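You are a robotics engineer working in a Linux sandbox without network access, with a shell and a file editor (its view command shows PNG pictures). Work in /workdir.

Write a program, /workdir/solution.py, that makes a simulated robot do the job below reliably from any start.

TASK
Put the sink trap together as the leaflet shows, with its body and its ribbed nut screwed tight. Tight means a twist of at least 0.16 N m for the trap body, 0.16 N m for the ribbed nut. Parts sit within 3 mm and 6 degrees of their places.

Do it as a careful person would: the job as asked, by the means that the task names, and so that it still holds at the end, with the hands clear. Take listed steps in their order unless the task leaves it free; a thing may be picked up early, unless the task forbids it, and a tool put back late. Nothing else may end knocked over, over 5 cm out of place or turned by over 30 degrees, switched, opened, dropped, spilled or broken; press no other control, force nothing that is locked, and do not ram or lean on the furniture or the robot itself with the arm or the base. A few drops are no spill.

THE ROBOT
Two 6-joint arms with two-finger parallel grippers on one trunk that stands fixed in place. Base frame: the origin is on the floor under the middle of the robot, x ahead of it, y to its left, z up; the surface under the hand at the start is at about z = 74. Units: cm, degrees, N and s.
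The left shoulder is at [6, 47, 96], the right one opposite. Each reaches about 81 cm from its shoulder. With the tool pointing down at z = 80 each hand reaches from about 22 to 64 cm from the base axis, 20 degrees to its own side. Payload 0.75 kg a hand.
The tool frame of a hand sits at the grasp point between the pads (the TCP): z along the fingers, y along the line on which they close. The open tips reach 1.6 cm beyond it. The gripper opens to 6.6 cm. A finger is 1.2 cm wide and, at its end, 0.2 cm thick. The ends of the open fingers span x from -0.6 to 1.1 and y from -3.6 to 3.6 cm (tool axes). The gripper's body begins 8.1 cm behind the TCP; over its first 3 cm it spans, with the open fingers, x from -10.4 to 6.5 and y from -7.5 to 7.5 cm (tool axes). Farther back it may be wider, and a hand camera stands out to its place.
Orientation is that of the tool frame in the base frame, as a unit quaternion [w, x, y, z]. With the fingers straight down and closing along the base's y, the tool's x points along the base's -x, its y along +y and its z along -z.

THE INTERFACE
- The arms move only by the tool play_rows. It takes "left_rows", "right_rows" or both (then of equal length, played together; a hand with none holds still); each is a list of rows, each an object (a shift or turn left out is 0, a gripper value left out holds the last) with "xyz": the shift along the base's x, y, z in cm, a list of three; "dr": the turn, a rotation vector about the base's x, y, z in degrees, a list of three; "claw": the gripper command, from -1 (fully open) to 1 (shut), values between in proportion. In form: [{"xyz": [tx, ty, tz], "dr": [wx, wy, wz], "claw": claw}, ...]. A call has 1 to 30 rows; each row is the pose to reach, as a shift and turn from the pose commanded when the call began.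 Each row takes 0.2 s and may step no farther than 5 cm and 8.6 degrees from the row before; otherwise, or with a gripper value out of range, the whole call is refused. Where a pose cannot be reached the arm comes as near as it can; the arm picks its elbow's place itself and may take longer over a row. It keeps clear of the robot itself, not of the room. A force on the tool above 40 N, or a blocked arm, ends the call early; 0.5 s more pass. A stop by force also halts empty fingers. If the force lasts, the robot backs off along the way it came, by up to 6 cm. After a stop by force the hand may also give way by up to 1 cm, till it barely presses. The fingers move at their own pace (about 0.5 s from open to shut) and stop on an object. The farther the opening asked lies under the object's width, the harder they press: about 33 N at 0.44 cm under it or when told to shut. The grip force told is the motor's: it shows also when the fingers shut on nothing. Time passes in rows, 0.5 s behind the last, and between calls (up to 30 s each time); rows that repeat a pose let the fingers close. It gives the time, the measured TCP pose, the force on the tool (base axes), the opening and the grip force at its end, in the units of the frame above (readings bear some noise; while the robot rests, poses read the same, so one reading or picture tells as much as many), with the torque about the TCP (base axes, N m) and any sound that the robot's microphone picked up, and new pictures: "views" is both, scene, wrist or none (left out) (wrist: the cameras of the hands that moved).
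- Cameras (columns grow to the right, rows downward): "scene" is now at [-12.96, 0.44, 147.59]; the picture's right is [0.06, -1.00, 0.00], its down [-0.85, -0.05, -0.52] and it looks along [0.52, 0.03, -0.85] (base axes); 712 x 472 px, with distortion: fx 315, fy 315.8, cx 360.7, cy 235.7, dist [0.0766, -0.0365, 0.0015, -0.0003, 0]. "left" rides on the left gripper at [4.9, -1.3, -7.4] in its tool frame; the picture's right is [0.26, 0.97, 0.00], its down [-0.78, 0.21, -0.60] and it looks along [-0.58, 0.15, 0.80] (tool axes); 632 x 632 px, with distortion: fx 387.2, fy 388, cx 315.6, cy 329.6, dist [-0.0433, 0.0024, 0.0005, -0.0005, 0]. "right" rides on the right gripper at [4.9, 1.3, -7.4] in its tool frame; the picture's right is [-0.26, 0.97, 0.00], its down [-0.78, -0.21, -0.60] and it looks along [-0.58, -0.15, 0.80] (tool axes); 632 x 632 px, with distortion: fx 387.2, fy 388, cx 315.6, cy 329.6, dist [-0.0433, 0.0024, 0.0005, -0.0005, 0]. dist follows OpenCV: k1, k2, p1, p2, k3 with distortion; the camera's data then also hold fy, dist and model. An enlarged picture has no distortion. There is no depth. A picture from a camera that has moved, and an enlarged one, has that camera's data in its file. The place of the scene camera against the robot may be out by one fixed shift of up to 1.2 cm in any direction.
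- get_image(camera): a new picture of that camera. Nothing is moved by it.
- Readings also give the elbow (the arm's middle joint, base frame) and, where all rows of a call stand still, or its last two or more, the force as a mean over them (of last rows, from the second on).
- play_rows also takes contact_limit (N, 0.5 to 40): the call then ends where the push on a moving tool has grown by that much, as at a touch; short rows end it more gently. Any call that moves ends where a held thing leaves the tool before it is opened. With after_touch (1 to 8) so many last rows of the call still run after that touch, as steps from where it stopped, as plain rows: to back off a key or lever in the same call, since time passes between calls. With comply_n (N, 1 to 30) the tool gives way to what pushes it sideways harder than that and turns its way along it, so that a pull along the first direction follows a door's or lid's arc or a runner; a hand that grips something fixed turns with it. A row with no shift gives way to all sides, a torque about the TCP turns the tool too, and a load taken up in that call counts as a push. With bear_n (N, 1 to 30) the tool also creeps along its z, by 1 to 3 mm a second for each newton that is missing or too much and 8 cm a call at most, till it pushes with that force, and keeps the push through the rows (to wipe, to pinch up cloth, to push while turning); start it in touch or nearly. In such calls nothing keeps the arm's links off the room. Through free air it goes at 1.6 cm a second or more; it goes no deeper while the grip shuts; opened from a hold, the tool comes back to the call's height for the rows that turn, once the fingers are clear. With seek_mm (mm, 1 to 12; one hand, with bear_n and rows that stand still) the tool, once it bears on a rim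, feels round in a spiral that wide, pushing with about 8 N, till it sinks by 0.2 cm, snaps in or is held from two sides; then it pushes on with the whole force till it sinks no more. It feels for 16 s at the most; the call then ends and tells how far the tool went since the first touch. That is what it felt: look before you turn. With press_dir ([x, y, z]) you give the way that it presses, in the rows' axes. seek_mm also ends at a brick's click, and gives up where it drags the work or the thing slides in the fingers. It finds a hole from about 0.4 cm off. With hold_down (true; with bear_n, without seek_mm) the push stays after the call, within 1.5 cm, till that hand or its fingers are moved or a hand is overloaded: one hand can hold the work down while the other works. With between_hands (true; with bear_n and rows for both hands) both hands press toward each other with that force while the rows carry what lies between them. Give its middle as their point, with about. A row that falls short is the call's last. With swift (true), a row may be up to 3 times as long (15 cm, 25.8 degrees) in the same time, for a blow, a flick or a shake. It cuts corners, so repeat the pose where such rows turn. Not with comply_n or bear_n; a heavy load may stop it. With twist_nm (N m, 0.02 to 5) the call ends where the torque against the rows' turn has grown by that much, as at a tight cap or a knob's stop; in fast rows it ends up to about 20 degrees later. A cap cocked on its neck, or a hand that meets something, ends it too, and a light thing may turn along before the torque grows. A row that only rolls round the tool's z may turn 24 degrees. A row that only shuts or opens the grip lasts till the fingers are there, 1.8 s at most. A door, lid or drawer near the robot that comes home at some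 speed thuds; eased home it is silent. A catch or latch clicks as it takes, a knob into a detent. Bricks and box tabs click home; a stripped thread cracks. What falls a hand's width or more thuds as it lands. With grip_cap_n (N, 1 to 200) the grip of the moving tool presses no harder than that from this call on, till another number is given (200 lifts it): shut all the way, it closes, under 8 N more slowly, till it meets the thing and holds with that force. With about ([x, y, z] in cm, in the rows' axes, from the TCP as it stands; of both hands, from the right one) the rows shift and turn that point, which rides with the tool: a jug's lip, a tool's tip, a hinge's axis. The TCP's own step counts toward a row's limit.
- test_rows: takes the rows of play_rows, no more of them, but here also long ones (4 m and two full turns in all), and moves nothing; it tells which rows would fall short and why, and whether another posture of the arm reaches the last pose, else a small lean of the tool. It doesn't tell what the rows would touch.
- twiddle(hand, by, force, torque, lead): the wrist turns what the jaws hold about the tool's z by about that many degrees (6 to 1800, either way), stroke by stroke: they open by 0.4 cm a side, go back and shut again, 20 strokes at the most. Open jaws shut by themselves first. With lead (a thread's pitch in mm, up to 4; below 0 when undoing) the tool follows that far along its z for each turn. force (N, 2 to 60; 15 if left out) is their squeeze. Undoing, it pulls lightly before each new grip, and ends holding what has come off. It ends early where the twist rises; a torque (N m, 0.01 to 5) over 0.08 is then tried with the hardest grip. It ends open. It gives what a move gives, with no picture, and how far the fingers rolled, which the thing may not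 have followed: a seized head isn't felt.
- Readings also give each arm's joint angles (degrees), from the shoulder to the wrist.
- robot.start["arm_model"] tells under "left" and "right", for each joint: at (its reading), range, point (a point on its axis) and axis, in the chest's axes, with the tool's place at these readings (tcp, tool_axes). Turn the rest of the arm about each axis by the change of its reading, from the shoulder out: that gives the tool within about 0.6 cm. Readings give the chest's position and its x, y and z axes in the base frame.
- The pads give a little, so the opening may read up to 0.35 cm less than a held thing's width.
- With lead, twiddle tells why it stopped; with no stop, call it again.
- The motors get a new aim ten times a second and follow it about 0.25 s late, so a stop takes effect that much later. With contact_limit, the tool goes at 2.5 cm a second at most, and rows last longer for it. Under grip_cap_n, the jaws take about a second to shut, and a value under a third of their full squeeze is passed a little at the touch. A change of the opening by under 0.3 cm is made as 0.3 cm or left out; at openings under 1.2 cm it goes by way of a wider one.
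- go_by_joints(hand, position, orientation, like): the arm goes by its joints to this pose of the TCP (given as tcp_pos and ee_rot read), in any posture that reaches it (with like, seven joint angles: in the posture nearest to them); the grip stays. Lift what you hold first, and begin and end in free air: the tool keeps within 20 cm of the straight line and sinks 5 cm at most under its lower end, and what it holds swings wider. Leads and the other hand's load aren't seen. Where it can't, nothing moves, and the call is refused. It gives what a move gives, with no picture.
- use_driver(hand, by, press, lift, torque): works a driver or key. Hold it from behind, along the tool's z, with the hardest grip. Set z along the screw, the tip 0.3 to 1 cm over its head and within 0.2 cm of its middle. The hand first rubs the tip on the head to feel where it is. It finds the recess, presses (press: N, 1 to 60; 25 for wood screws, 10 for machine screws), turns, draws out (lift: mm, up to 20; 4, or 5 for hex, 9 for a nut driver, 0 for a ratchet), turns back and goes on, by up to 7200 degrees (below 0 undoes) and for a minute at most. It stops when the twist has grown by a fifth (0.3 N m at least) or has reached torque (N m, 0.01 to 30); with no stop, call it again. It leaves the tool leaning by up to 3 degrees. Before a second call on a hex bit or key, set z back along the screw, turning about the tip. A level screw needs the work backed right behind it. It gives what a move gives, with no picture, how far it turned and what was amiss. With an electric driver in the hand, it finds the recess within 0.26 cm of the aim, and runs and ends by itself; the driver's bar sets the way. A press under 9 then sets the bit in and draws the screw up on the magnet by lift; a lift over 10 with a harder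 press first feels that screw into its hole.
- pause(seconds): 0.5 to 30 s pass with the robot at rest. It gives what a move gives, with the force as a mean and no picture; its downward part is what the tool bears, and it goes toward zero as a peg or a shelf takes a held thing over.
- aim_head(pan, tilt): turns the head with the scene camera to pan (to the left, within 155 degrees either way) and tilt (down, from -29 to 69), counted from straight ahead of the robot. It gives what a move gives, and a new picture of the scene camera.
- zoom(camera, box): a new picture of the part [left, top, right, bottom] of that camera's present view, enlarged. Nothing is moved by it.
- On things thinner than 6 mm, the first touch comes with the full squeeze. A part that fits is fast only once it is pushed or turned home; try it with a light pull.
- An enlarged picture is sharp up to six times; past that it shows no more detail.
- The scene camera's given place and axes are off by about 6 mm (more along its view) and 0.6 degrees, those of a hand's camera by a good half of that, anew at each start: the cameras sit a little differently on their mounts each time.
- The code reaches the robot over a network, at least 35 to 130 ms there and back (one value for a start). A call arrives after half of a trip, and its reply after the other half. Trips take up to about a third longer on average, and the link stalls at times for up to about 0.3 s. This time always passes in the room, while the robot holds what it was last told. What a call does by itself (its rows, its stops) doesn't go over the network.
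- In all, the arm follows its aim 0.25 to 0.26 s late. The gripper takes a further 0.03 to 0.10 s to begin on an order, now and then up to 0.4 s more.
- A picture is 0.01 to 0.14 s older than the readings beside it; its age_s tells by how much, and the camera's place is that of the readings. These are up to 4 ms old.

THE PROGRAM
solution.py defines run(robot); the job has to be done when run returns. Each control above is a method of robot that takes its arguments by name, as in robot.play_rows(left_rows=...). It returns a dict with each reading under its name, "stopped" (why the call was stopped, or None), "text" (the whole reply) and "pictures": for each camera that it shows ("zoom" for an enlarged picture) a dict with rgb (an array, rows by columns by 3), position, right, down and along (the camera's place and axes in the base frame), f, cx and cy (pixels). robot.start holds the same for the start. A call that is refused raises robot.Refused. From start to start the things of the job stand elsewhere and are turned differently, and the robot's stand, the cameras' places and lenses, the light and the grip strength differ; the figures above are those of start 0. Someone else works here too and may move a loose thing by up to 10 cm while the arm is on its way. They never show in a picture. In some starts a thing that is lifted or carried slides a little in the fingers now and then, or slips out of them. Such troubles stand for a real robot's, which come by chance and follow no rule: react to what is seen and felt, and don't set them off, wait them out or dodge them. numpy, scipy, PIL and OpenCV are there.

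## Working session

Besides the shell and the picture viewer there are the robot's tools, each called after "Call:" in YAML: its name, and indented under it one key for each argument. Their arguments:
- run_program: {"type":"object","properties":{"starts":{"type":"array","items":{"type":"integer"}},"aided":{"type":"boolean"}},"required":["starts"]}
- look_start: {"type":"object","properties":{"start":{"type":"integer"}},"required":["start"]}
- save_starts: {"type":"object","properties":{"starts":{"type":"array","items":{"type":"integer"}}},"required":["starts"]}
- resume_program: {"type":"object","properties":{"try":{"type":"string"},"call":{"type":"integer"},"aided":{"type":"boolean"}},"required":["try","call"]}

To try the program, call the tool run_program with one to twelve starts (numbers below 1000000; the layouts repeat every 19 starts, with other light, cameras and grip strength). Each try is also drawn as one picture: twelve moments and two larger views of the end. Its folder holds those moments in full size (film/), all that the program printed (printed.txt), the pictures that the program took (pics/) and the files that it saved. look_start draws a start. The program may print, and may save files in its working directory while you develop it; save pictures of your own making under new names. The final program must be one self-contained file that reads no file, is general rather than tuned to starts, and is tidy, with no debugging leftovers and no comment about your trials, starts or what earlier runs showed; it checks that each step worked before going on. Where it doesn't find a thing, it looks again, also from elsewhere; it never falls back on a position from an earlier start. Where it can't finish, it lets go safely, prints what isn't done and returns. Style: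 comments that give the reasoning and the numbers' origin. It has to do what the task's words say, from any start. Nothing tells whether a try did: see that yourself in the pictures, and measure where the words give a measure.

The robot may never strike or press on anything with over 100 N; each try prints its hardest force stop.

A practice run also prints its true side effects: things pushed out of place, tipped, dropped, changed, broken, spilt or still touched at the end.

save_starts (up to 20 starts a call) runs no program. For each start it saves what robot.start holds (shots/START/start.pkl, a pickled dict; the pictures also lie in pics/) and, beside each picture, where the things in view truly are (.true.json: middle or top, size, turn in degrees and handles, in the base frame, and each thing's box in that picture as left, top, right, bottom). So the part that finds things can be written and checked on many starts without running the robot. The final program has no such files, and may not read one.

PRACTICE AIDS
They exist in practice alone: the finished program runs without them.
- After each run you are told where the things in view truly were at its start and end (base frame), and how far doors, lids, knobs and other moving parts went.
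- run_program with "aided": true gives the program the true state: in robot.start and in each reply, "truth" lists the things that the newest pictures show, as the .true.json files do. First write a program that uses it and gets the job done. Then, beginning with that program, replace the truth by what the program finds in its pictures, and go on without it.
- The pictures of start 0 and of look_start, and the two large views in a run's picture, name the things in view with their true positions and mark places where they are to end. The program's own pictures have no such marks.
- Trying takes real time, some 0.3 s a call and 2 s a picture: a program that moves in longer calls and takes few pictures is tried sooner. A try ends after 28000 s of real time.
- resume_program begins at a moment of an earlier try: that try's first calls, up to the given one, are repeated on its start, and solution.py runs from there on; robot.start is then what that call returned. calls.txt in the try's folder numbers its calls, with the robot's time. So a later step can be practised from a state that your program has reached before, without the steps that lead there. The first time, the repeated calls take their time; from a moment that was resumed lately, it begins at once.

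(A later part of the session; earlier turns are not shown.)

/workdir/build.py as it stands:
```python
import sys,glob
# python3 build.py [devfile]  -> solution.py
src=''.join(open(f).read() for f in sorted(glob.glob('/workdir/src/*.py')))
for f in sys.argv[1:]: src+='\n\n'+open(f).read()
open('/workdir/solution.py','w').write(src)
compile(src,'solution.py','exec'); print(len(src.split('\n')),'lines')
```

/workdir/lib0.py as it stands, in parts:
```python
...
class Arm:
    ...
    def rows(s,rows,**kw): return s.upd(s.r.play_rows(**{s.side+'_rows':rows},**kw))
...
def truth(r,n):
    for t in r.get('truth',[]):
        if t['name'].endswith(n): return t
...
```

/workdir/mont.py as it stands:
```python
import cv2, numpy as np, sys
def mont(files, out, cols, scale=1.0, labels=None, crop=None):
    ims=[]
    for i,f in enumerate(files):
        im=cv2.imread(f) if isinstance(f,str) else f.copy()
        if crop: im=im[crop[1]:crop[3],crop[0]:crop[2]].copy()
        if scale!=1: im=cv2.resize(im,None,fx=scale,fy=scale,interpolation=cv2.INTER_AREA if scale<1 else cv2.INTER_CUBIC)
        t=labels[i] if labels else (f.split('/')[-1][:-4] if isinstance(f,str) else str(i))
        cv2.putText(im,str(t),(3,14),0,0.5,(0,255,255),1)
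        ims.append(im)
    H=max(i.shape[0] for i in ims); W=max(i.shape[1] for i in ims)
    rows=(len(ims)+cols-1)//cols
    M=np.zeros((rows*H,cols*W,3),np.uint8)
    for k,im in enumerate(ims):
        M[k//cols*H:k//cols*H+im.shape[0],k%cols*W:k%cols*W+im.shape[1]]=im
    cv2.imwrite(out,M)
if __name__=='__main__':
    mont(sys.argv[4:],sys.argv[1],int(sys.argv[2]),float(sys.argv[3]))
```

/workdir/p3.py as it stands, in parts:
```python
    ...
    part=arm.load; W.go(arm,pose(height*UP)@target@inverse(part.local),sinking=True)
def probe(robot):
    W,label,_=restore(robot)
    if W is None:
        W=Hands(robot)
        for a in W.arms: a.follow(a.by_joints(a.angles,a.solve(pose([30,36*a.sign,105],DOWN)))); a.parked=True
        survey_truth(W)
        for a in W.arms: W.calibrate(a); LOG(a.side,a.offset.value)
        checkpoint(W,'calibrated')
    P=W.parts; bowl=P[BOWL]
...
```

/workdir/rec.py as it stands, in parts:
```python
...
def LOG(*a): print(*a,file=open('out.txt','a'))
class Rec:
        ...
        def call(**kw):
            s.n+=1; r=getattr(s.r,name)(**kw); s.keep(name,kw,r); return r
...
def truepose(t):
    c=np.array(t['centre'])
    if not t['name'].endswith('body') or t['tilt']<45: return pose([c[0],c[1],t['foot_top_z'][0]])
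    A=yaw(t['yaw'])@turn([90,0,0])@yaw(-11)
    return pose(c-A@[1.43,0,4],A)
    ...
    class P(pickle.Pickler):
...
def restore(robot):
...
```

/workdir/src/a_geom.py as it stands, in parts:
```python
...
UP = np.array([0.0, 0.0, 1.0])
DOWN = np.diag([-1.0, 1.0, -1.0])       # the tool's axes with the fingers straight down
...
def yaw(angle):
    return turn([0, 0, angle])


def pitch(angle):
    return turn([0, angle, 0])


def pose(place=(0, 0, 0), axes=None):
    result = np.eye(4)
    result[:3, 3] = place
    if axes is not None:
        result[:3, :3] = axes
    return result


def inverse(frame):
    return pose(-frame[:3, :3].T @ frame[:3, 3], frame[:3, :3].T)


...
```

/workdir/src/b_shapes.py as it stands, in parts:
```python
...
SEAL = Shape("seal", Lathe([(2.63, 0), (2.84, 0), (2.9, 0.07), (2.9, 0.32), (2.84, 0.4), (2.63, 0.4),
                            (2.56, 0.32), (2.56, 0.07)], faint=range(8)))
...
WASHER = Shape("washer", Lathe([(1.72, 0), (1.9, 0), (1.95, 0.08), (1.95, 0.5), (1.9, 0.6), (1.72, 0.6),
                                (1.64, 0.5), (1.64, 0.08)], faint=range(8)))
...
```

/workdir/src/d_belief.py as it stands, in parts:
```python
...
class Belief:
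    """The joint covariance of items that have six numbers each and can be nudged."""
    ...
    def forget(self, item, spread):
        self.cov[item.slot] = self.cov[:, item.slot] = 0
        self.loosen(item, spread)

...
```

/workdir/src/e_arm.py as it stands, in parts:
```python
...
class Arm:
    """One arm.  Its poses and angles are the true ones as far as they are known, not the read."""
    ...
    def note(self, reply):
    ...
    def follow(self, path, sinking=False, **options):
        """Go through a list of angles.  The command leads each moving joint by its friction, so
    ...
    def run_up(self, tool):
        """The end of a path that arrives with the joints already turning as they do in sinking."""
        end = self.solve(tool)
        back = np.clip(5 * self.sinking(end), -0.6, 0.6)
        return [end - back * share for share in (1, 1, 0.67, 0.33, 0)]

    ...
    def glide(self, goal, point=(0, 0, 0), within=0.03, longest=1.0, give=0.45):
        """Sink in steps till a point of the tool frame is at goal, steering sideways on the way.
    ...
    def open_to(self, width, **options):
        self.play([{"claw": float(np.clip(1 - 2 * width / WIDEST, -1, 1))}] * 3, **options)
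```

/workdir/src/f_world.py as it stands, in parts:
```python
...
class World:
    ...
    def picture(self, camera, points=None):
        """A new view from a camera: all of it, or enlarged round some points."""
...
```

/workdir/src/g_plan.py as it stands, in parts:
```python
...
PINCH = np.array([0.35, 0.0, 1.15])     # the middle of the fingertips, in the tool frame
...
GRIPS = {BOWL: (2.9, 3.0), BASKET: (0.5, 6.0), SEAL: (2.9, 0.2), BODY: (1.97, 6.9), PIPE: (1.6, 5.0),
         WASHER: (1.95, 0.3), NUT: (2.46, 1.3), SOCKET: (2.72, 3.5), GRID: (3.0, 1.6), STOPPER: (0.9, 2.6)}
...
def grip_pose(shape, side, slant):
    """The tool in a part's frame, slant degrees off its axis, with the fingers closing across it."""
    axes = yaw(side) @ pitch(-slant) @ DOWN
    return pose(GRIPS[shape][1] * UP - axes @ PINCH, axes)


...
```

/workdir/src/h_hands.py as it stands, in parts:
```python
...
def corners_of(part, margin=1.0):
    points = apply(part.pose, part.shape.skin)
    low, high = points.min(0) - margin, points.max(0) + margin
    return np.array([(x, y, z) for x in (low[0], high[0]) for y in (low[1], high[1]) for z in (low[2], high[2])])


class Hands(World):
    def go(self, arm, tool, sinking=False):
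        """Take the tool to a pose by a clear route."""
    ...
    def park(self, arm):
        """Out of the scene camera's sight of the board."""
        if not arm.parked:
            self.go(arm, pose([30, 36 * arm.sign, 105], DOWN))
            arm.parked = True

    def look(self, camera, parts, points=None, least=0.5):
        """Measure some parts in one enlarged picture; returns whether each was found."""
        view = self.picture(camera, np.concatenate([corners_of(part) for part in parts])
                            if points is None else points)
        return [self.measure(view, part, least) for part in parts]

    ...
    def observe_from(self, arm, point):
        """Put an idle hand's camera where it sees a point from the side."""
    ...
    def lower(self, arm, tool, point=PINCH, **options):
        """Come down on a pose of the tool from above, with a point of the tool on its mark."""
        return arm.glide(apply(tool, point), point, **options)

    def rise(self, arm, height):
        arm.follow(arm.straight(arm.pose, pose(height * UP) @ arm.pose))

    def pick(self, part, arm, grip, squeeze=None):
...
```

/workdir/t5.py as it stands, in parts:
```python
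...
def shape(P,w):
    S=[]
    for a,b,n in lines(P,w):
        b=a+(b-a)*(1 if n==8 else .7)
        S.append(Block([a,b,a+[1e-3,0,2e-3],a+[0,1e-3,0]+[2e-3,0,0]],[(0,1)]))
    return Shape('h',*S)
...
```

View /workdir/v/m1.png

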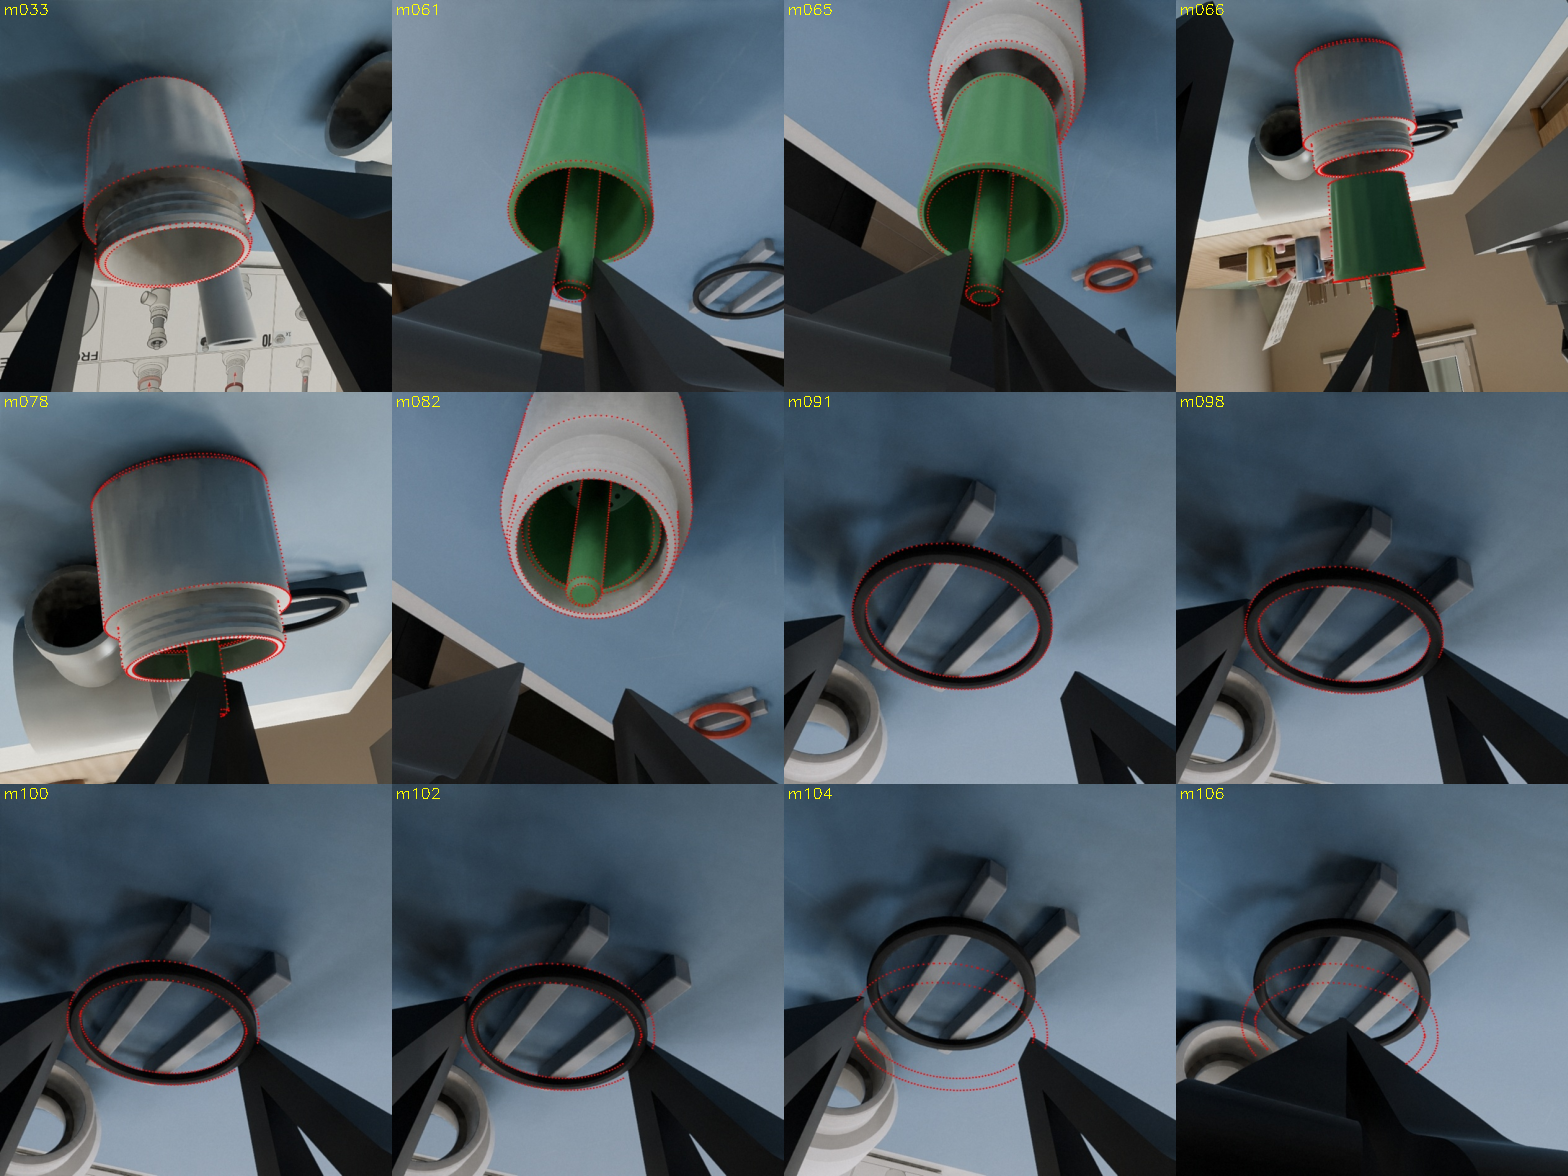

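```bash
cd /workdir/runs/019_start19; ls pics | grep png | tail -8; python3 ../../mont.py ../../v/m1.png 2 1.2 pics/098_zoom.png pics/102_zoom.png; python3 - <<'E'
import pickle
L=pickle.load(open('log.pkl','rb'))
for i in range(95,107):
    n,k,r=L[i]; print(i,n,r.get('left_tcp_pos'),r.get('left_gripper_width'),r.get('left_grasp_force'),[ (t['centre'],t['size'],t['tilt']) for t in r.get('truth') or [] if 'seal' in t['name']], r.get('sound'))
print(L[103][2]['text'])
E
```

```text
102_zoom.png
111_zoom.png
113_zoom.png
121_zoom.png
123_zoom.png
126_zoom.png
128_zoom.png
130_zoom.png
95 play_rows [29.07, 11.45, 77.02] 6.55 0.0 [([29.5, 11.5, 75.8], [5.8, 5.8, 0.4], 0)] None
96 play_rows [29.11, 11.41, 77.03] 6.05 0.1 [([29.5, 11.5, 75.8], [5.8, 5.8, 0.4], 0)] None
97 play_rows [29.13, 11.36, 77.04] 5.75 0.0 [([29.5, 11.5, 75.8], [5.8, 5.8, 0.4], 0)] None
98 zoom None None None [([29.5, 11.5, 75.8], [5.8, 5.8, 0.4], 0)] None
99 play_rows [29.08, 11.3, 77.02] 5.5 1.0 [([29.5, 11.4, 75.8], [5.8, 5.8, 0.4], 0)] None
100 zoom None None None [([29.5, 11.4, 75.8], [5.8, 5.8, 0.4], 0)] None
101 play_rows [29.12, 11.23, 77.03] 5.18 0.6 [([29.6, 11.3, 75.8], [5.8, 5.8, 0.4], 0)] None
102 zoom None None None [([29.6, 11.3, 75.8], [5.8, 5.8, 0.4], 0)] None
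103 play_rows [29.13, 11.09, 78.89] 5.16 0.0 [([29.7, 11.2, 75.8], [5.8, 5.8, 0.4], 0)] None
104 zoom None None None [([29.7, 11.2, 75.8], [5.8, 5.8, 0.4], 0)] None
105 play_rows [29.07, 11.06, 78.92] 0.0 25.6 [([29.7, 11.2, 75.8], [5.8, 5.8, 0.4], 0)] None
106 zoom None None None [([29.7, 11.2, 75.8], [5.8, 5.8, 0.4], 0)] None
time_s: 181.2
left_tcp_pos: [29.13, 11.09, 78.89]
left_ee_rot: [0.217, -0.125, 0.968, 0.018]
left_force: [0.5, 0.1, -0.8]
left_torque: [0.23, 0.0, 0.0]
left_gripper_width: 5.16
left_grasp_force: 0.0
left_joint angles: [68.5, 30.0, 0.0, 107.2, -36.5, 44.7, 110.0]
left_elbow: [13.4, 28.19, 119.01]
right_tcp_pos: [29.74, -35.12, 105.72]
right_ee_rot: [0.012, 0.003, 0.999, 0.045]
right_force: [-0.2, 0.3, 0.8]
right_torque: [-0.04, 0.03, 0.0]
right_gripper_width: 6.6
right_grasp_force: 0.1
right_joint angles: [23.4, -20.0, 0.0, 111.2, 4.3, 85.5, 23.5]
right_elbow: [1.7, -48.91, 126.2]
left joints allow a turn about the tool's z of: [280.0, -60.0]
chest position: [0.01, -0.01, 96.0]
chest axes: [[1.0, 0.0, 0.0], [0.0, 1.0, 0.0], [0.0, 0.0, 1.0]]
head pan, tilt: [-0.1, 50.1]
```

View /workdir/v/m1.png

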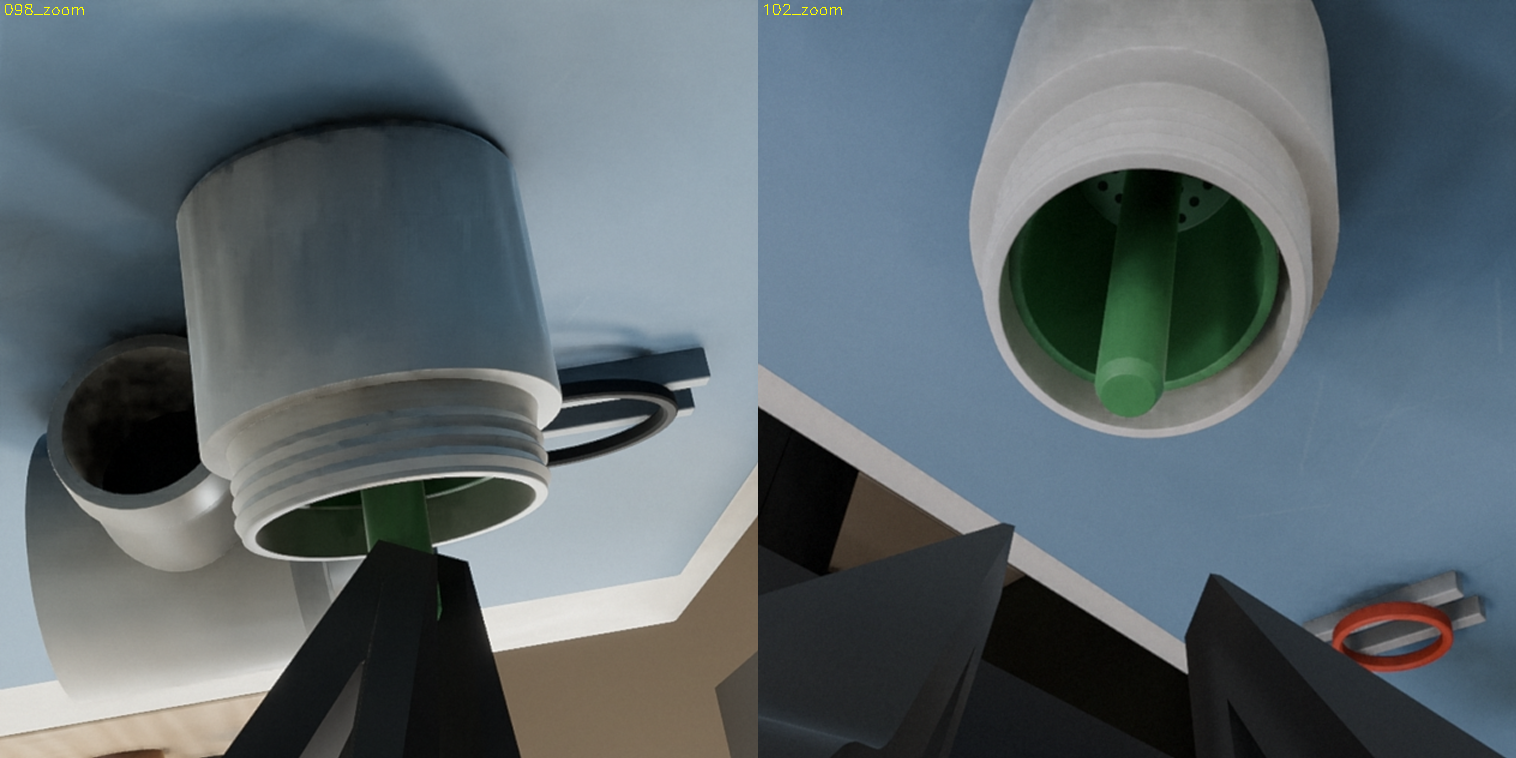

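```bash
cd /workdir/runs/019_start19; python3 ../../mont.py ../../v/m1.png 2 1.2 pics/121_zoom.png pics/126_zoom.png; tail -16 calls.txt
```

```text
91 169.2 s zoom
92 170.7 s play_rows
93 172.0 s play_rows
94 173.4 s play_rows
95 174.8 s play_rows
96 175.9 s play_rows
97 177.1 s play_rows
98 177.1 s zoom
99 178.4 s play_rows
100 178.4 s zoom
101 179.7 s play_rows
102 179.8 s zoom
103 181.2 s play_rows
104 181.3 s zoom
105 182.9 s play_rows
106 183.0 s zoom
```

View /workdir/v/m1.png

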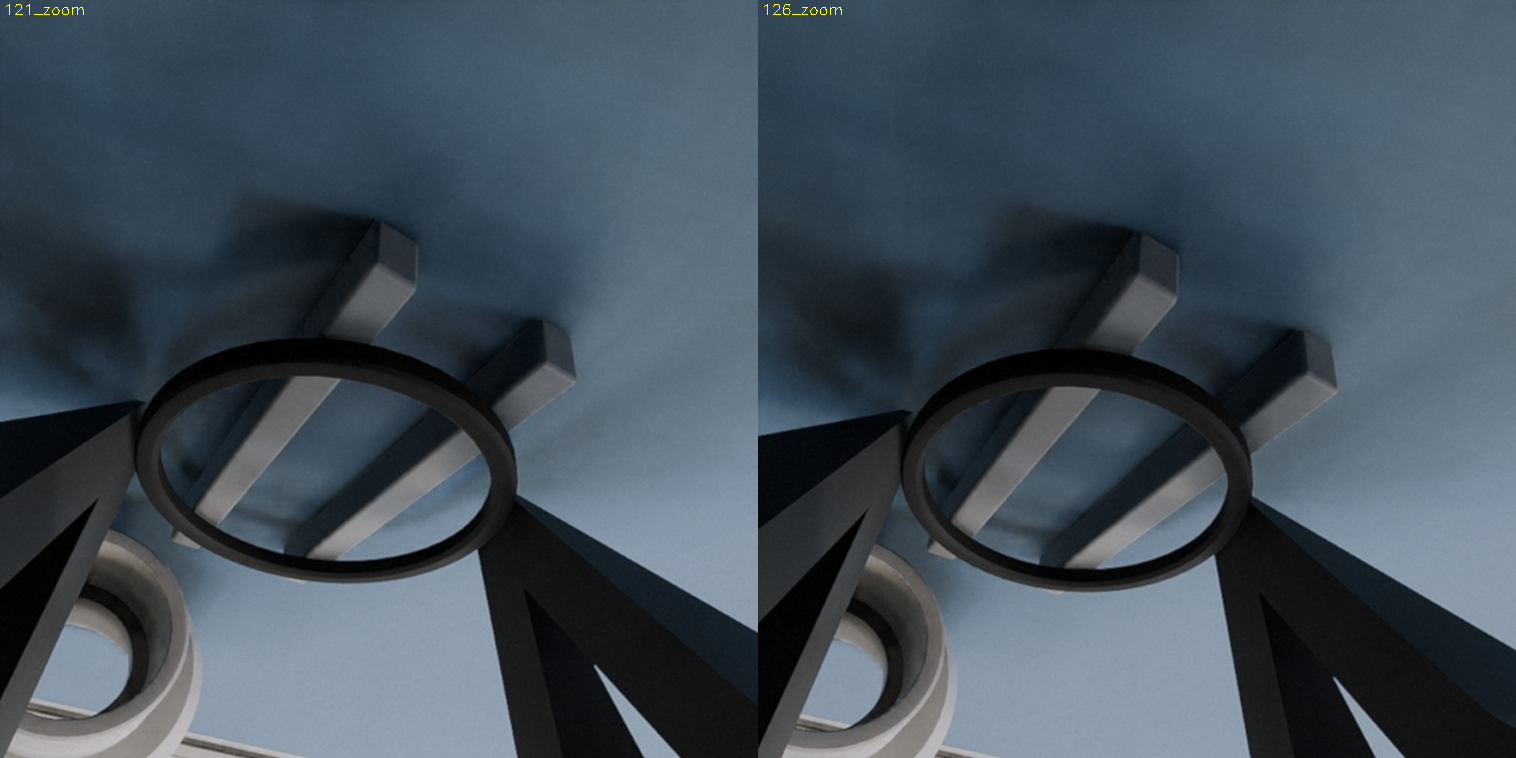

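```bash
cd /workdir; cat > an.py <<'E'
import pickle,sys,glob,types
src=''.join(open(f).read() for f in sorted(glob.glob('/workdir/src/*.py'))); exec(src)
np.set_printoptions(precision=2,suppress=True,linewidth=220)
def arms(L):
    r=types.SimpleNamespace(start=dict(L[0][2])); r.start.setdefault('chest position',[0,0,96]); b=Belief()
    return {s:Arm(r,s,b) for s in('left','right')}
def show(run,side,a0,a1):
    L=pickle.load(open(glob.glob(f'/workdir/runs/{run}*/log.pkl')[0],'rb')); A=arms(L)[side]; prev=None
    for i in range(a0,min(a1,len(L))):
        n,k,r=L[i]
        if 'left_tcp_pos' not in r: continue
        A.note(r); rows=k.get(side+'_rows') or [{}]
        print(i,n[:5],r['time_s'],len(rows),np.array(rows[-1].get('xyz',[0,0,0]),float),rows[-1].get('claw',''),'|',A.read_pose[:3,3],A.read-prev if prev is not None else A.read,A.force,A.torque,A.width,r[side+'_grasp_force'],r['stopped'] or ''); prev=A.read
if __name__=='__main__': show(sys.argv[1],sys.argv[2],int(sys.argv[3]),int(sys.argv[4]))
E
python3 an.py 019 left 52 107
```

```text
52 play_ 100.9 11 [ 0.7  -0.46 -1.71]  | [37.1  23.51 84.18] [-30.84  31.49  91.16 -12.41  79.49 153.16] [-3.4  2.7  1.3] [-0.15 -0.26  0.06] 2.6 0.1 
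54 play_ 102.4 4 [-0.05 -0.08 -0.81]  | [37.07 23.45 83.43] [-0.14  0.98 -0.01  0.05 -0.68  0.06] [ 0.8 -0.5  3.2] [ 0.09  0.24 -0.08] 2.6 0.0 
55 play_ 103.7 4 [ 0.   -0.   -0.51]  | [37.07 23.43 82.98] [-0.01  0.5   0.12 -0.05 -0.6   0.06] [ 1.74 -1.    3.47] [ 0.08  0.23 -0.03] 2.6 0.1 
56 play_ 105.1 4 [-0.    0.   -0.33]  | [37.11 23.47 82.64] [ 0.04  0.36  0.09  0.06 -0.47  0.1 ] [ 1.68 -1.34  3.35] [ 0.1   0.23 -0.05] 2.6 0.1 
57 play_ 106.5 4 [-0.04 -0.05 -0.25]  | [37.   23.42 82.28] [-0.13  0.36  0.2  -0.05 -0.46  0.  ] [ 2.4 -1.3  2.6] [ 0.16  0.22 -0.05] 2.6 0.1 
58 play_ 107.8 4 [ 0.03 -0.02 -0.13]  | [36.99 23.44 82.11] [ 0.03  0.24 -0.01 -0.03 -0.08  0.04] [-1.84  0.64  2.86] [ 0.15  0.21 -0.06] 2.6 0.0 
59 play_ 109.2 3 [0. 0. 0.] 1.0 | [36.99 23.44 82.08] [-0.   -0.    0.05 -0.   -0.11 -0.05] [-1.78  1.36  4.41] [ 0.08  0.13 -0.05] 0.85 33.6 
60 play_ 110.5 4 [ 0.27 -0.08  2.39]  | [37.13 23.43 83.75] [-0.02 -1.4  -1.19  0.35  2.83 -0.61] [ 5.4 -4.  -1.2] [ 0.15  0.2  -0.08] 0.85 33.3 
62 play_ 116.1 24 [ -3.2  -24.37   4.47]  | [34.14 -0.89 88.6 ] [-19.36  16.33 -40.09 -14.18   5.57 -51.86] [0.1 0.4 2.3] [ 0.18  0.07 -0.09] 0.85 33.0 
63 play_ 122.7 1 [0. 0. 0.]  | [34.12 -0.91 88.47] [-0.03  0.2  -0.11 -0.    0.05 -0.02] [-3.4  4.4  1.9] [ 0.11 -0.01  0.01] 0.85 33.2 
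64 play_ 123.7 1 [0. 0. 0.]  | [34.12 -0.91 88.46] [-0.    0.01  0.    0.   -0.01  0.  ] [-3.8  4.8  1.9] [ 0.05 -0.03 -0.05] 0.85 33.0 
67 play_ 125.5 4 [-0.04  0.05 -1.  ]  | [34.13 -0.9  87.64] [ 0.    0.18  1.21 -0.02 -1.48  0.69] [ 2.14 -1.8   2.75] [ 0.22  0.16 -0.08] 0.85 33.0 
68 play_ 126.9 4 [-0.05  0.07 -1.  ]  | [34.06 -0.84 86.73] [-0.03  0.28  1.23 -0.05 -1.35  0.84] [ 2.02 -2.14  3.05] [ 0.25  0.13 -0.11] 0.85 33.1 
69 play_ 128.3 4 [-0.02  0.02 -1.  ]  | [34.05 -0.81 85.76] [ 0.01  0.53  0.89 -0.09 -1.27  0.56] [ 1.88 -1.85  3.46] [ 0.26  0.13 -0.1 ] 0.85 33.0 
70 play_ 129.6 4 [-0.  0. -1.]  | [34.11 -0.85 84.7 ] [ 0.02  0.92  0.32 -0.08 -1.09  0.7 ] [ 2.1  -2.17  3.14] [ 0.22  0.13 -0.1 ] 0.85 33.0 
71 play_ 131.0 4 [-0.03  0.04 -0.93]  | [34.04 -0.81 83.82] [-0.02  0.42  0.92 -0.13 -1.24  0.51] [ 1.88 -2.2   3.06] [ 0.23  0.11 -0.15] 0.85 33.4 
72 play_ 132.3 4 [-0.    0.   -0.58]  | [34.02 -0.78 83.15] [ 0.02  0.53  0.33 -0.11 -0.63  0.36] [-0.51  0.87  2.62] [ 0.23  0.11 -0.1 ] 0.85 32.8 
73 play_ 133.7 4 [ 0.03 -0.03 -0.31]  | [34.04 -0.81 82.86] [ 0.    0.3  -0.   -0.06 -0.29  0.12] [-0.14  0.68  3.15] [ 0.25  0.12 -0.12] 0.85 32.0 
74 play_ 135.1 4 [ 0.01 -0.01 -0.25]  | [34.04 -0.78 82.52] [ 0.03  0.24  0.22 -0.08 -0.39  0.34] [ 2.1  -3.06  3.26] [ 0.26  0.12 -0.13] 0.85 32.9 
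75 play_ 136.4 4 [ 0.02 -0.02 -0.15]  | [34.04 -0.8  82.5 ] [ 0.02 -0.    0.08 -0.13 -0.12 -0.  ] [ 2.87 -3.29  6.02] [ 0.33  0.02 -0.09] 0.85 33.1 
76 play_ 137.8 4 [ 0.01 -0.01 -0.13]  | [34.04 -0.82 82.49] [ 0.   -0.    0.04 -0.05 -0.09 -0.03] [ 1.84 -1.5   7.06] [ 0.34  0.05 -0.13] 0.85 32.6 
77 play_ 139.1 4 [-0.    0.   -0.12]  | [34.01 -0.84 82.5 ] [-0.02 -0.01  0.01 -0.06  0.   -0.  ] [0.53 0.16 7.76] [ 0.36  0.06 -0.12] 0.85 33.1 
79 play_ 141.1 3 [0. 0. 0.] 0.21212121212121204 | [33.99 -0.85 82.42] [ 0.   -0.    0.2  -0.11 -0.23  0.04] [ 6.87 -7.45  0.76] [ 0.18  0.21 -0.08] 2.54 0.0 
80 play_ 143.4 8 [ 0.1  -0.2   5.58]  | [34.   -0.93 86.56] [-0.03 -2.83 -2.71  0.41  4.92 -2.41] [-2.5  1.4 -1.2] [-0.06 -0.08  0.05] 2.54 0.1 
83 play_ 150.4 1 [0. 0. 0.]  | [34.04 -0.97 86.7 ] [ 0.02 -0.03 -0.2  -0.03  0.11 -0.03] [-1.   1.7 -1. ] [-0.17 -0.08  0.08] 2.54 0.2 
84 play_ 151.4 1 [0. 0. 0.]  | [34.04 -0.97 86.71] [ 0.   -0.01 -0.   -0.    0.01 -0.  ] [-2.5  1.7 -0.7] [-0.14 -0.07  0.08] 2.54 0.0 
85 pause 152.4 1 [0. 0. 0.]  | [34.05 -0.97 86.72] [ 0.   -0.   -0.02  0.01  0.01  0.05] [-1.5   1.79 -1.28] [-0.16 -0.09  0.07] 2.54 0.0 
86 play_ 154.2 3 [0. 0. 0.] -1.0 | [34.04 -0.97 86.73] [-0.01 -0.01  0.01 -0.    0.01 -0.  ] [ 2.48 -3.2  -0.2 ] [ 0.07  0.15 -0.02] 6.55 0.0 
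87 play_ 160.9 30 [-3.16  8.21 -2.28]  | [30.89  7.44 84.11] [ -11.8   -20.3    39.22   39.33  -26.08 -136.57] [ 4.7 -9.6 -3.6] [0.21 0.13 0.07] 6.55 0.0 
88 play_ 166.6 26 [-2.68  4.85 -4.25]  | [28.35 11.88 81.7 ] [ -6.52  -5.32  18.96  22.63 -11.51 -73.19] [ 0.66 -1.75  3.68] [0.25 0.04 0.13] 6.55 0.1 
90 play_ 169.1 9 [ 0.65 -0.56 -2.96]  | [28.83 11.73 78.43] [ 0.11  6.13 -2.45  1.88 -0.4  -4.48] [-1.8  6.6  3.4] [-0.05 -0.02 -0.06] 6.55 0.0 
92 play_ 170.7 4 [ 0.21 -0.15 -0.54]  | [28.98 11.52 77.93] [ 0.09  0.98 -0.55  0.33 -0.44 -0.  ] [-1.1  2.2  3.1] [0.18 0.02 0.14] 6.55 0.0 
93 play_ 172.0 4 [ 0.09 -0.01 -0.34]  | [29.13 11.58 77.65] [ 0.24  0.4  -0.01  0.28 -0.41 -0.01] [-1.8  4.5  2.8] [0.13 0.01 0.07] 6.55 0.1 
94 play_ 173.4 4 [-0.06 -0.07 -0.25]  | [28.98 11.57 77.35] [-0.21  0.44 -0.04  0.1  -0.08 -0.52] [-1.6  5.4  3.6] [ 0.25 -0.02  0.16] 6.55 0.0 
95 play_ 174.8 4 [ 0.09 -0.05 -0.25]  | [29.07 11.45 77.02] [ 0.05  0.62 -0.32  0.27 -0.32 -0.02] [-2.5  7.3  3.7] [0.13 0.03 0.11] 6.55 0.0 
96 play_ 175.9 3 [0. 0. 0.] -0.8484848484848484 | [29.11 11.41 77.03] [ 0.02  0.02 -0.05  0.08 -0.06 -0.18] [-2.54  4.82  3.73] [0.25 0.03 0.16] 6.05 0.1 
97 play_ 177.1 3 [0. 0. 0.] -0.7424242424242424 | [29.13 11.36 77.04] [-0.03  0.02 -0.04  0.14 -0.03 -0.29] [-1.67  3.83  3.56] [0.21 0.03 0.13] 5.75 0.0 
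99 play_ 178.4 3 [0. 0. 0.] -0.6515151515151516 | [29.08 11.3  77.02] [ 0.04  0.02 -0.14 -0.51 -0.03  0.6 ] [-2.74  6.58  2.8 ] [-0.2  -0.04 -0.13] 5.5 1.0 
101 play_ 179.7 3 [0. 0. 0.] -0.5606060606060608 | [29.12 11.23 77.03] [-0.02  0.01 -0.    0.28 -0.17 -0.29] [-1.6   2.15  3.39] [ 0.27 -0.01  0.17] 5.18 0.6 
103 play_ 181.2 4 [-0.06 -0.46  2.38]  | [29.13 11.09 78.89] [-0.04 -2.61 -0.03 -1.47  1.78  2.29] [ 0.5  0.1 -0.8] [0.23 0.   0.  ] 5.16 0.0 
105 play_ 182.9 3 [0. 0. 0.] 1.0 | [29.07 11.06 78.92] [-0.1  -0.01 -0.05 -0.08  0.14 -0.09] [-0.98  4.11 -0.57] [-0.25 -0.01 -0.18] 0.0 25.6 
```

```bash
cd /workdir; python3 - <<'E'
s=open('p3.py').read()
s=s[:s.index('def probe')]
open('pc.py','w').write(s+'''
def tr(W,name):
    t=W.robot.truth[name]; return name,t['centre'],t['tilt'],t['yaw'],t['foot_top_z']
def snap(W,cam,pts,name=None):
    v=W.picture(cam,pts); cv2.imwrite('m%03d.jpg'%W.robot.n,v.rgb[...,::-1]); return v
def refind(W,part):
    part.carrier=part.holder=None; part.local=truepose(W.robot.truth[part.shape.name]); W.belief.forget(part,[.1,.1,.02,.1,.1,.1])
    for a in W.arms:
        if a.load is part: a.load=None
''')
E
cat > p4.py <<'E'
def probe(robot):
    W,label,_=restore(robot); P=W.parts; part=P[SEAL]; arm=W.arms[0]
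    W.observe_from(arm.other,part.pose[:3,3])
    for h,w,slant in ((-.2,5.5,10),(-.2,5.1,10),(-.2,4.0,10),(-.2,0,10)):
        GRIPS[SEAL]=(2.9,h)
        grip=inverse(part.pose)@pose(part.pose[:3,3])@grip_pose(SEAL,-25,slant)
        W.pick(part,arm,grip,squeeze=5.8-w); LOG('width',w,arm.width,arm.reply['left_grasp_force'],tr(W,'seal'))
        box_=corners_of(part,1.5); snap(W,arm.other.camera,box_)
        W.rise(arm,1.0); snap(W,arm.other.camera,box_); snap(W,arm.camera,corners_of(part)); LOG('up',arm.stopped,arm.width,arm.reply['left_grasp_force'],tr(W,'seal'),part.pose[:3,3])
        arm.call(robot.pause,seconds=10); snap(W,arm.other.camera,box_); LOG('wait',arm.width,arm.reply['left_grasp_force'],tr(W,'seal'),part.pose[:3,3])
        arm.glide(np.r_[29.5,11.5,75.7],part.local[:3,3],within=.2); arm.open_to(6.6); W.rise(arm,3); snap(W,arm.camera,None); refind(W,part); LOG(tr(W,'seal'))
E
python3 build.py rec.py pc.py p4.py
```

```text
1236 lines
```

Call:
resume_program:
  try: "runs/019_start19"
  call: 85
  aided: true

```text
start 19: the program crashed; ended at 256 s after 65 calls; force stops 0; side effects: none; picture: runs/020_start19/film.png
truly, at the start (base frame, cm): dirt basket middle [37.0, 23.5, 78.2], turned -110.0 degrees; trap seal middle [29.5, 11.5, 75.8], turned -90.0 degrees; inlet pipe middle [50.6, 2.9, 79.0], turned 33.0 degrees; pipe washer middle [29.5, -18.5, 75.9], turned -90.0 degrees; waste socket middle [49.8, -4.6, 76.8], turned 69.0 degrees; waste grid middle [39.1, -20.7, 75.7], turned 122.0 degrees; waste stopper middle [40.8, -41.9, 76.4], turned 60.0 degrees; trap body middle [37.2, 7.7, 77.4], turned -85.0 degrees; ribbed nut middle [48.6, -31.0, 75.9], turned 177.0 degrees; trap bowl middle [42.0, -3.5, 77.6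], turned -90.0 degrees; prep board middle [38.0, -3.5, 74.8], turned -90.0 degrees; leaflet middle [67.9, 5.2, 87.3], turned -92.0 degrees
truly, at the end (base frame, cm): dirt basket middle [33.9, -0.9, 78.6], turned -78.0 degrees; trap seal middle [32.7, 12.5, 77.0], turned -14.0 degrees; inlet pipe middle [50.6, 2.9, 79.0], turned 33.0 degrees; pipe washer middle [29.5, -18.5, 75.9], turned -90.0 degrees; waste socket middle [49.8, -4.6, 76.8], turned 69.0 degrees; waste grid middle [39.1, -20.7, 75.7], turned 122.0 degrees; waste stopper middle [40.8, -41.9, 76.4], turned 60.0 degrees; trap body middle [37.4, 7.8, 77.4], turned -88.0 degrees; ribbed nut middle [48.6, -31.0, 75.9], turned 177.0 degrees; trap bowl middle [33.9, -1.0, 77.6], turned -60.0 degrees; prep board middle [38.0, -3.5, 74.8], turned -90.0 degrees; leaflet middle [67.9, 5.2, 87.3], turned -92.0 degrees
Traceback (most recent call last):
  File "solution.py", line 1209, in run
    try: probe(robot)
         ~~~~~^^^^^^^
  File "solution.py", line 1231, in probe
    W.pick(part,arm,grip,squeeze=5.8-w); LOG('width',w,arm.width,arm.reply['left_grasp_force'],tr(W,'seal'))
    ~~~~~~^^^^^^^^^^^^^^^^^^^^^^^^^^^^^
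  File "solution.py", line 1097, in pick
    raise Trouble(f"the {shape.name} isn't where it was")
<run_path>.Trouble: the seal isn't where it was
```

```bash
cd /workdir/runs/020_start19; cut -c1-200 out.txt; ls m*.jpg | tr '\n' ' '; python3 ../../mont.py ../../v/m1.png 5 0.5 $(ls m*.jpg | grep -v "m089\|m091" | head -20)
```

```text
   m 89 left seal + 0.97/2 [ 0.01  0.03 -0.  ] rot 0.0 lean 0.0 [29.41 11.58 75.6 ]
   m 91 left seal + 0.96/2 [-0.  0.  0.] rot 0.0 lean 0.0 [29.41 11.59 75.6 ]
   glide 95 True 24,-3,-185(0|4) 34,-1,-103(0|4) 30,-3,-49(0|3) 7,-3,-21(6|3) END 1,-5,-6 slack 0.10
width 5.5 5.47 0.5 ('seal', [29.6, 11.6, 75.8], 0, -90.0, [75.6, 76.0])
up None 5.47 0.8 ('seal', [29.7, 11.4, 76.6], 1, -89.0, [76.4, 76.9]) [29.65 11.49 77.01]
wait 5.45 0.1 ('seal', [29.7, 11.4, 75.8], 0, -89.0, [75.6, 76.0]) [29.5  11.58 76.95]
   glide 103 False 7,-4,-125(54|3) END -16,-4,-129 slack 0.10
('seal', [29.7, 11.4, 75.8], 0, -89.0, [75.6, 76.0])
   m 109 left seal + 0.96/1 [-0.04  0.07  0.  ] rot 0.0 lean 0.0 [29.66 11.47 75.6 ]
   m 111 left seal + 0.96/0 [-0.    0.01  0.  ] rot 0.0 lean 0.0 [29.66 11.48 75.6 ]
   glide 115 True 28,9,-176(0|2) 43,-9,-79(7|3) 21,-2,-55(0|3) 6,-4,-23(0|4) END 5,-3,0 slack 0.08
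width 5.1 4.92 1.3 ('seal', [29.8, 11.4, 75.8], 0, -88.0, [75.6, 76.0])
up None 4.93 0.0 ('seal', [29.7, 11.3, 75.8], 0, -86.0, [75.6, 76.0]) [29.67 11.41 76.8 ]
wait 4.93 0.1 ('seal', [29.7, 11.3, 75.8], 0, -86.0, [75.6, 76.0]) [29.79 11.31 76.93]
   glide 123 False -31,-15,-123(47|3) END -43,-13,-120 slack 0.08
('seal', [29.7, 11.3, 75.8], 0, -86.0, [75.6, 76.0])
   m 129 left seal + 0.96/1 [-0.02  0.06  0.  ] rot 0.0 lean 0.0 [29.68 11.36 75.6 ]
   m 131 left seal + 0.96/0 [0. 0. 0.] rot 0.0 lean 0.0 [29.68 11.36 75.6 ]
   glide 135 True 6,2,-183(0|3) 17,5,-106(0|3) 19,6,-52(0|4) 28,-1,-16(0|4) END 13,1,4 slack 0.08
width 4.0 4.0 1.6 ('seal', [29.9, 11.4, 75.8], 0, -84.0, [75.6, 76.0])
up None 3.97 1.0 ('seal', [29.9, 11.2, 76.2], 0, -81.0, [76.0, 76.4]) [29.73 11.36 76.79]
wait 3.95 0.1 ('seal', [30.0, 11.2, 75.8], 0, -80.0, [75.6, 76.0]) [29.71 11.37 76.79]
   glide 144 False -23,-11,-109(38|2) -29,-9,-103(61|3) END -20,-11,-85 slack 0.08
('seal', [32.7, 12.5, 77.0], 47, -14.0, [73.9, 80.1])
   m 150 left seal - 0.16/0 [0. 0. 0.] rot 0.0 lean 0.0 [32.7 12.5 73.9]
m089.jpg m091.jpg m097.jpg m099.jpg m100.jpg m102.jpg m106.jpg m109.jpg m111.jpg m117.jpg m119.jpg m120.jpg m122.jpg m126.jpg m129.jpg m131.jpg m137.jpg m139.jpg m140.jpg m142.jpg m147.jpg m150.jpg 
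```

View /workdir/v/m1.png

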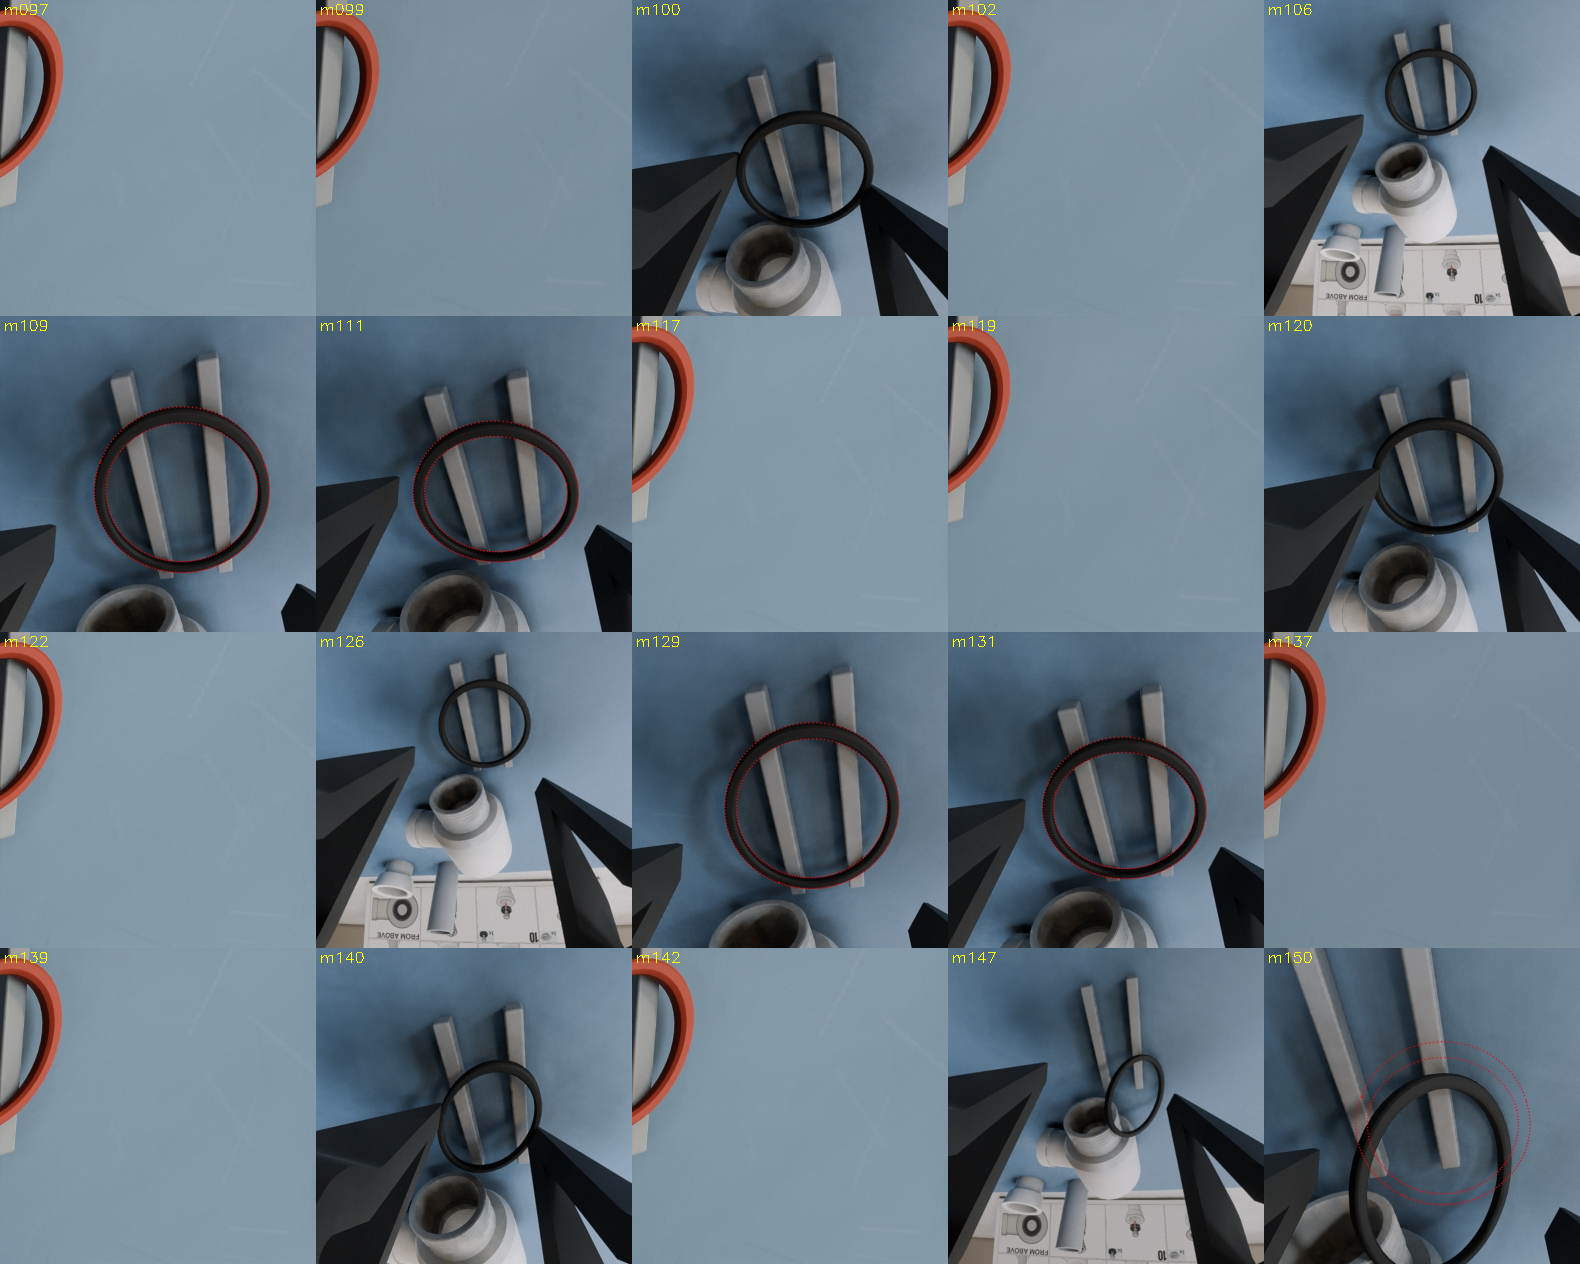

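```bash
cd /workdir; cat > p4.py <<'E'
def wall(part,side,slant,r,h,sgn):
    axes=yaw(side)@pitch(-slant)@DOWN
    return inverse(part.pose)@pose(part.pose[:3,3])@pose(h*UP+sgn*r*axes[:,1]-axes@PINCH,axes)
def pinch(W,part,arm,grip,width):
    arm.open_to(width)
    for height in (4,1.8):
        W.go(arm,pose(height*UP)@part.pose@grip,sinking=True); W.look(arm.camera,[part])
    W.lower(arm,part.pose@grip,within=.06)
def hold(W,part,arm,r):
    local=inverse(arm.pose)@part.pose; local[1,3]=np.sign(local[1,3])*r
    part.local,part.carrier,part.holder,arm.load=local,arm,arm,part
    W.belief.forget(part,[.15,.1,.15,3,3,3])
def putback(W,arm,part,at,w):
    arm.follow(arm.run_up(pose(.5*UP)@pose(at-part.pose[:3,3])@arm.pose),sinking=True)
    arm.glide(at+.1*UP,part.local[:3,3],within=.2); arm.open_to(w); W.rise(arm,3); snap(W,arm.camera,None); refind(W,part); LOG(tr(W,part.shape.name))
def probe(robot):
    W,label,_=restore(robot); P=W.parts; part=P[SEAL]; arm=W.arms[0]
    for h,slant in ((.2,10),(.35,25)):
        pinch(W,part,arm,wall(part,-35,slant,2.73,h,1),1.8); arm.open_to(0); hold(W,part,arm,2.73)
        LOG('width',arm.width,arm.reply['left_grasp_force'],tr(W,'seal'))
        W.rise(arm,1.5); W.look(arm.camera,[part]); LOG('up',arm.stopped,arm.width,arm.reply['left_grasp_force'],tr(W,'seal'),part.pose[:3,3])
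        arm.call(robot.pause,seconds=10); W.look(arm.camera,[part]); LOG('wait',arm.width,arm.reply['left_grasp_force'],tr(W,'seal'),part.pose[:3,3])
        putback(W,arm,part,np.r_[29.5,11.5,75.6],1.8)
    W.park(arm)
    part=P[WASHER]; arm=W.arms[1]
    for w in (3.6,):
        GRIPS[WASHER]=(1.95,0)
        grip=inverse(part.pose)@pose(part.pose[:3,3])@grip_pose(WASHER,25,10)
        W.pick(part,arm,grip,squeeze=3.9-w); LOG('width',w,arm.width,arm.reply['right_grasp_force'],tr(W,'washer'))
        W.rise(arm,1.5); W.look(arm.camera,[part]); LOG('up',arm.stopped,arm.width,arm.reply['right_grasp_force'],tr(W,'washer'),part.pose[:3,3])
        arm.call(robot.pause,seconds=10); W.look(arm.camera,[part]); LOG('wait',arm.width,arm.reply['right_grasp_force'],tr(W,'washer'),part.pose[:3,3])
        putback(W,arm,part,np.r_[29.5,-18.5,75.6],5)
    for h,slant in ((.4,20),):
        pinch(W,part,arm,wall(part,15,slant,1.8,h,1),1.2); arm.open_to(0); hold(W,part,arm,1.8)
        LOG('width',arm.width,arm.reply['right_grasp_force'],tr(W,'washer'))
        W.rise(arm,1.5); W.look(arm.camera,[part]); LOG('up',arm.stopped,arm.width,arm.reply['right_grasp_force'],tr(W,'washer'),part.pose[:3,3])
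        arm.call(robot.pause,seconds=10); W.look(arm.camera,[part]); LOG('wait',arm.width,arm.reply['right_grasp_force'],tr(W,'washer'),part.pose[:3,3])
E
python3 build.py rec.py pc.py p4.py
```

```text
1262 lines
```

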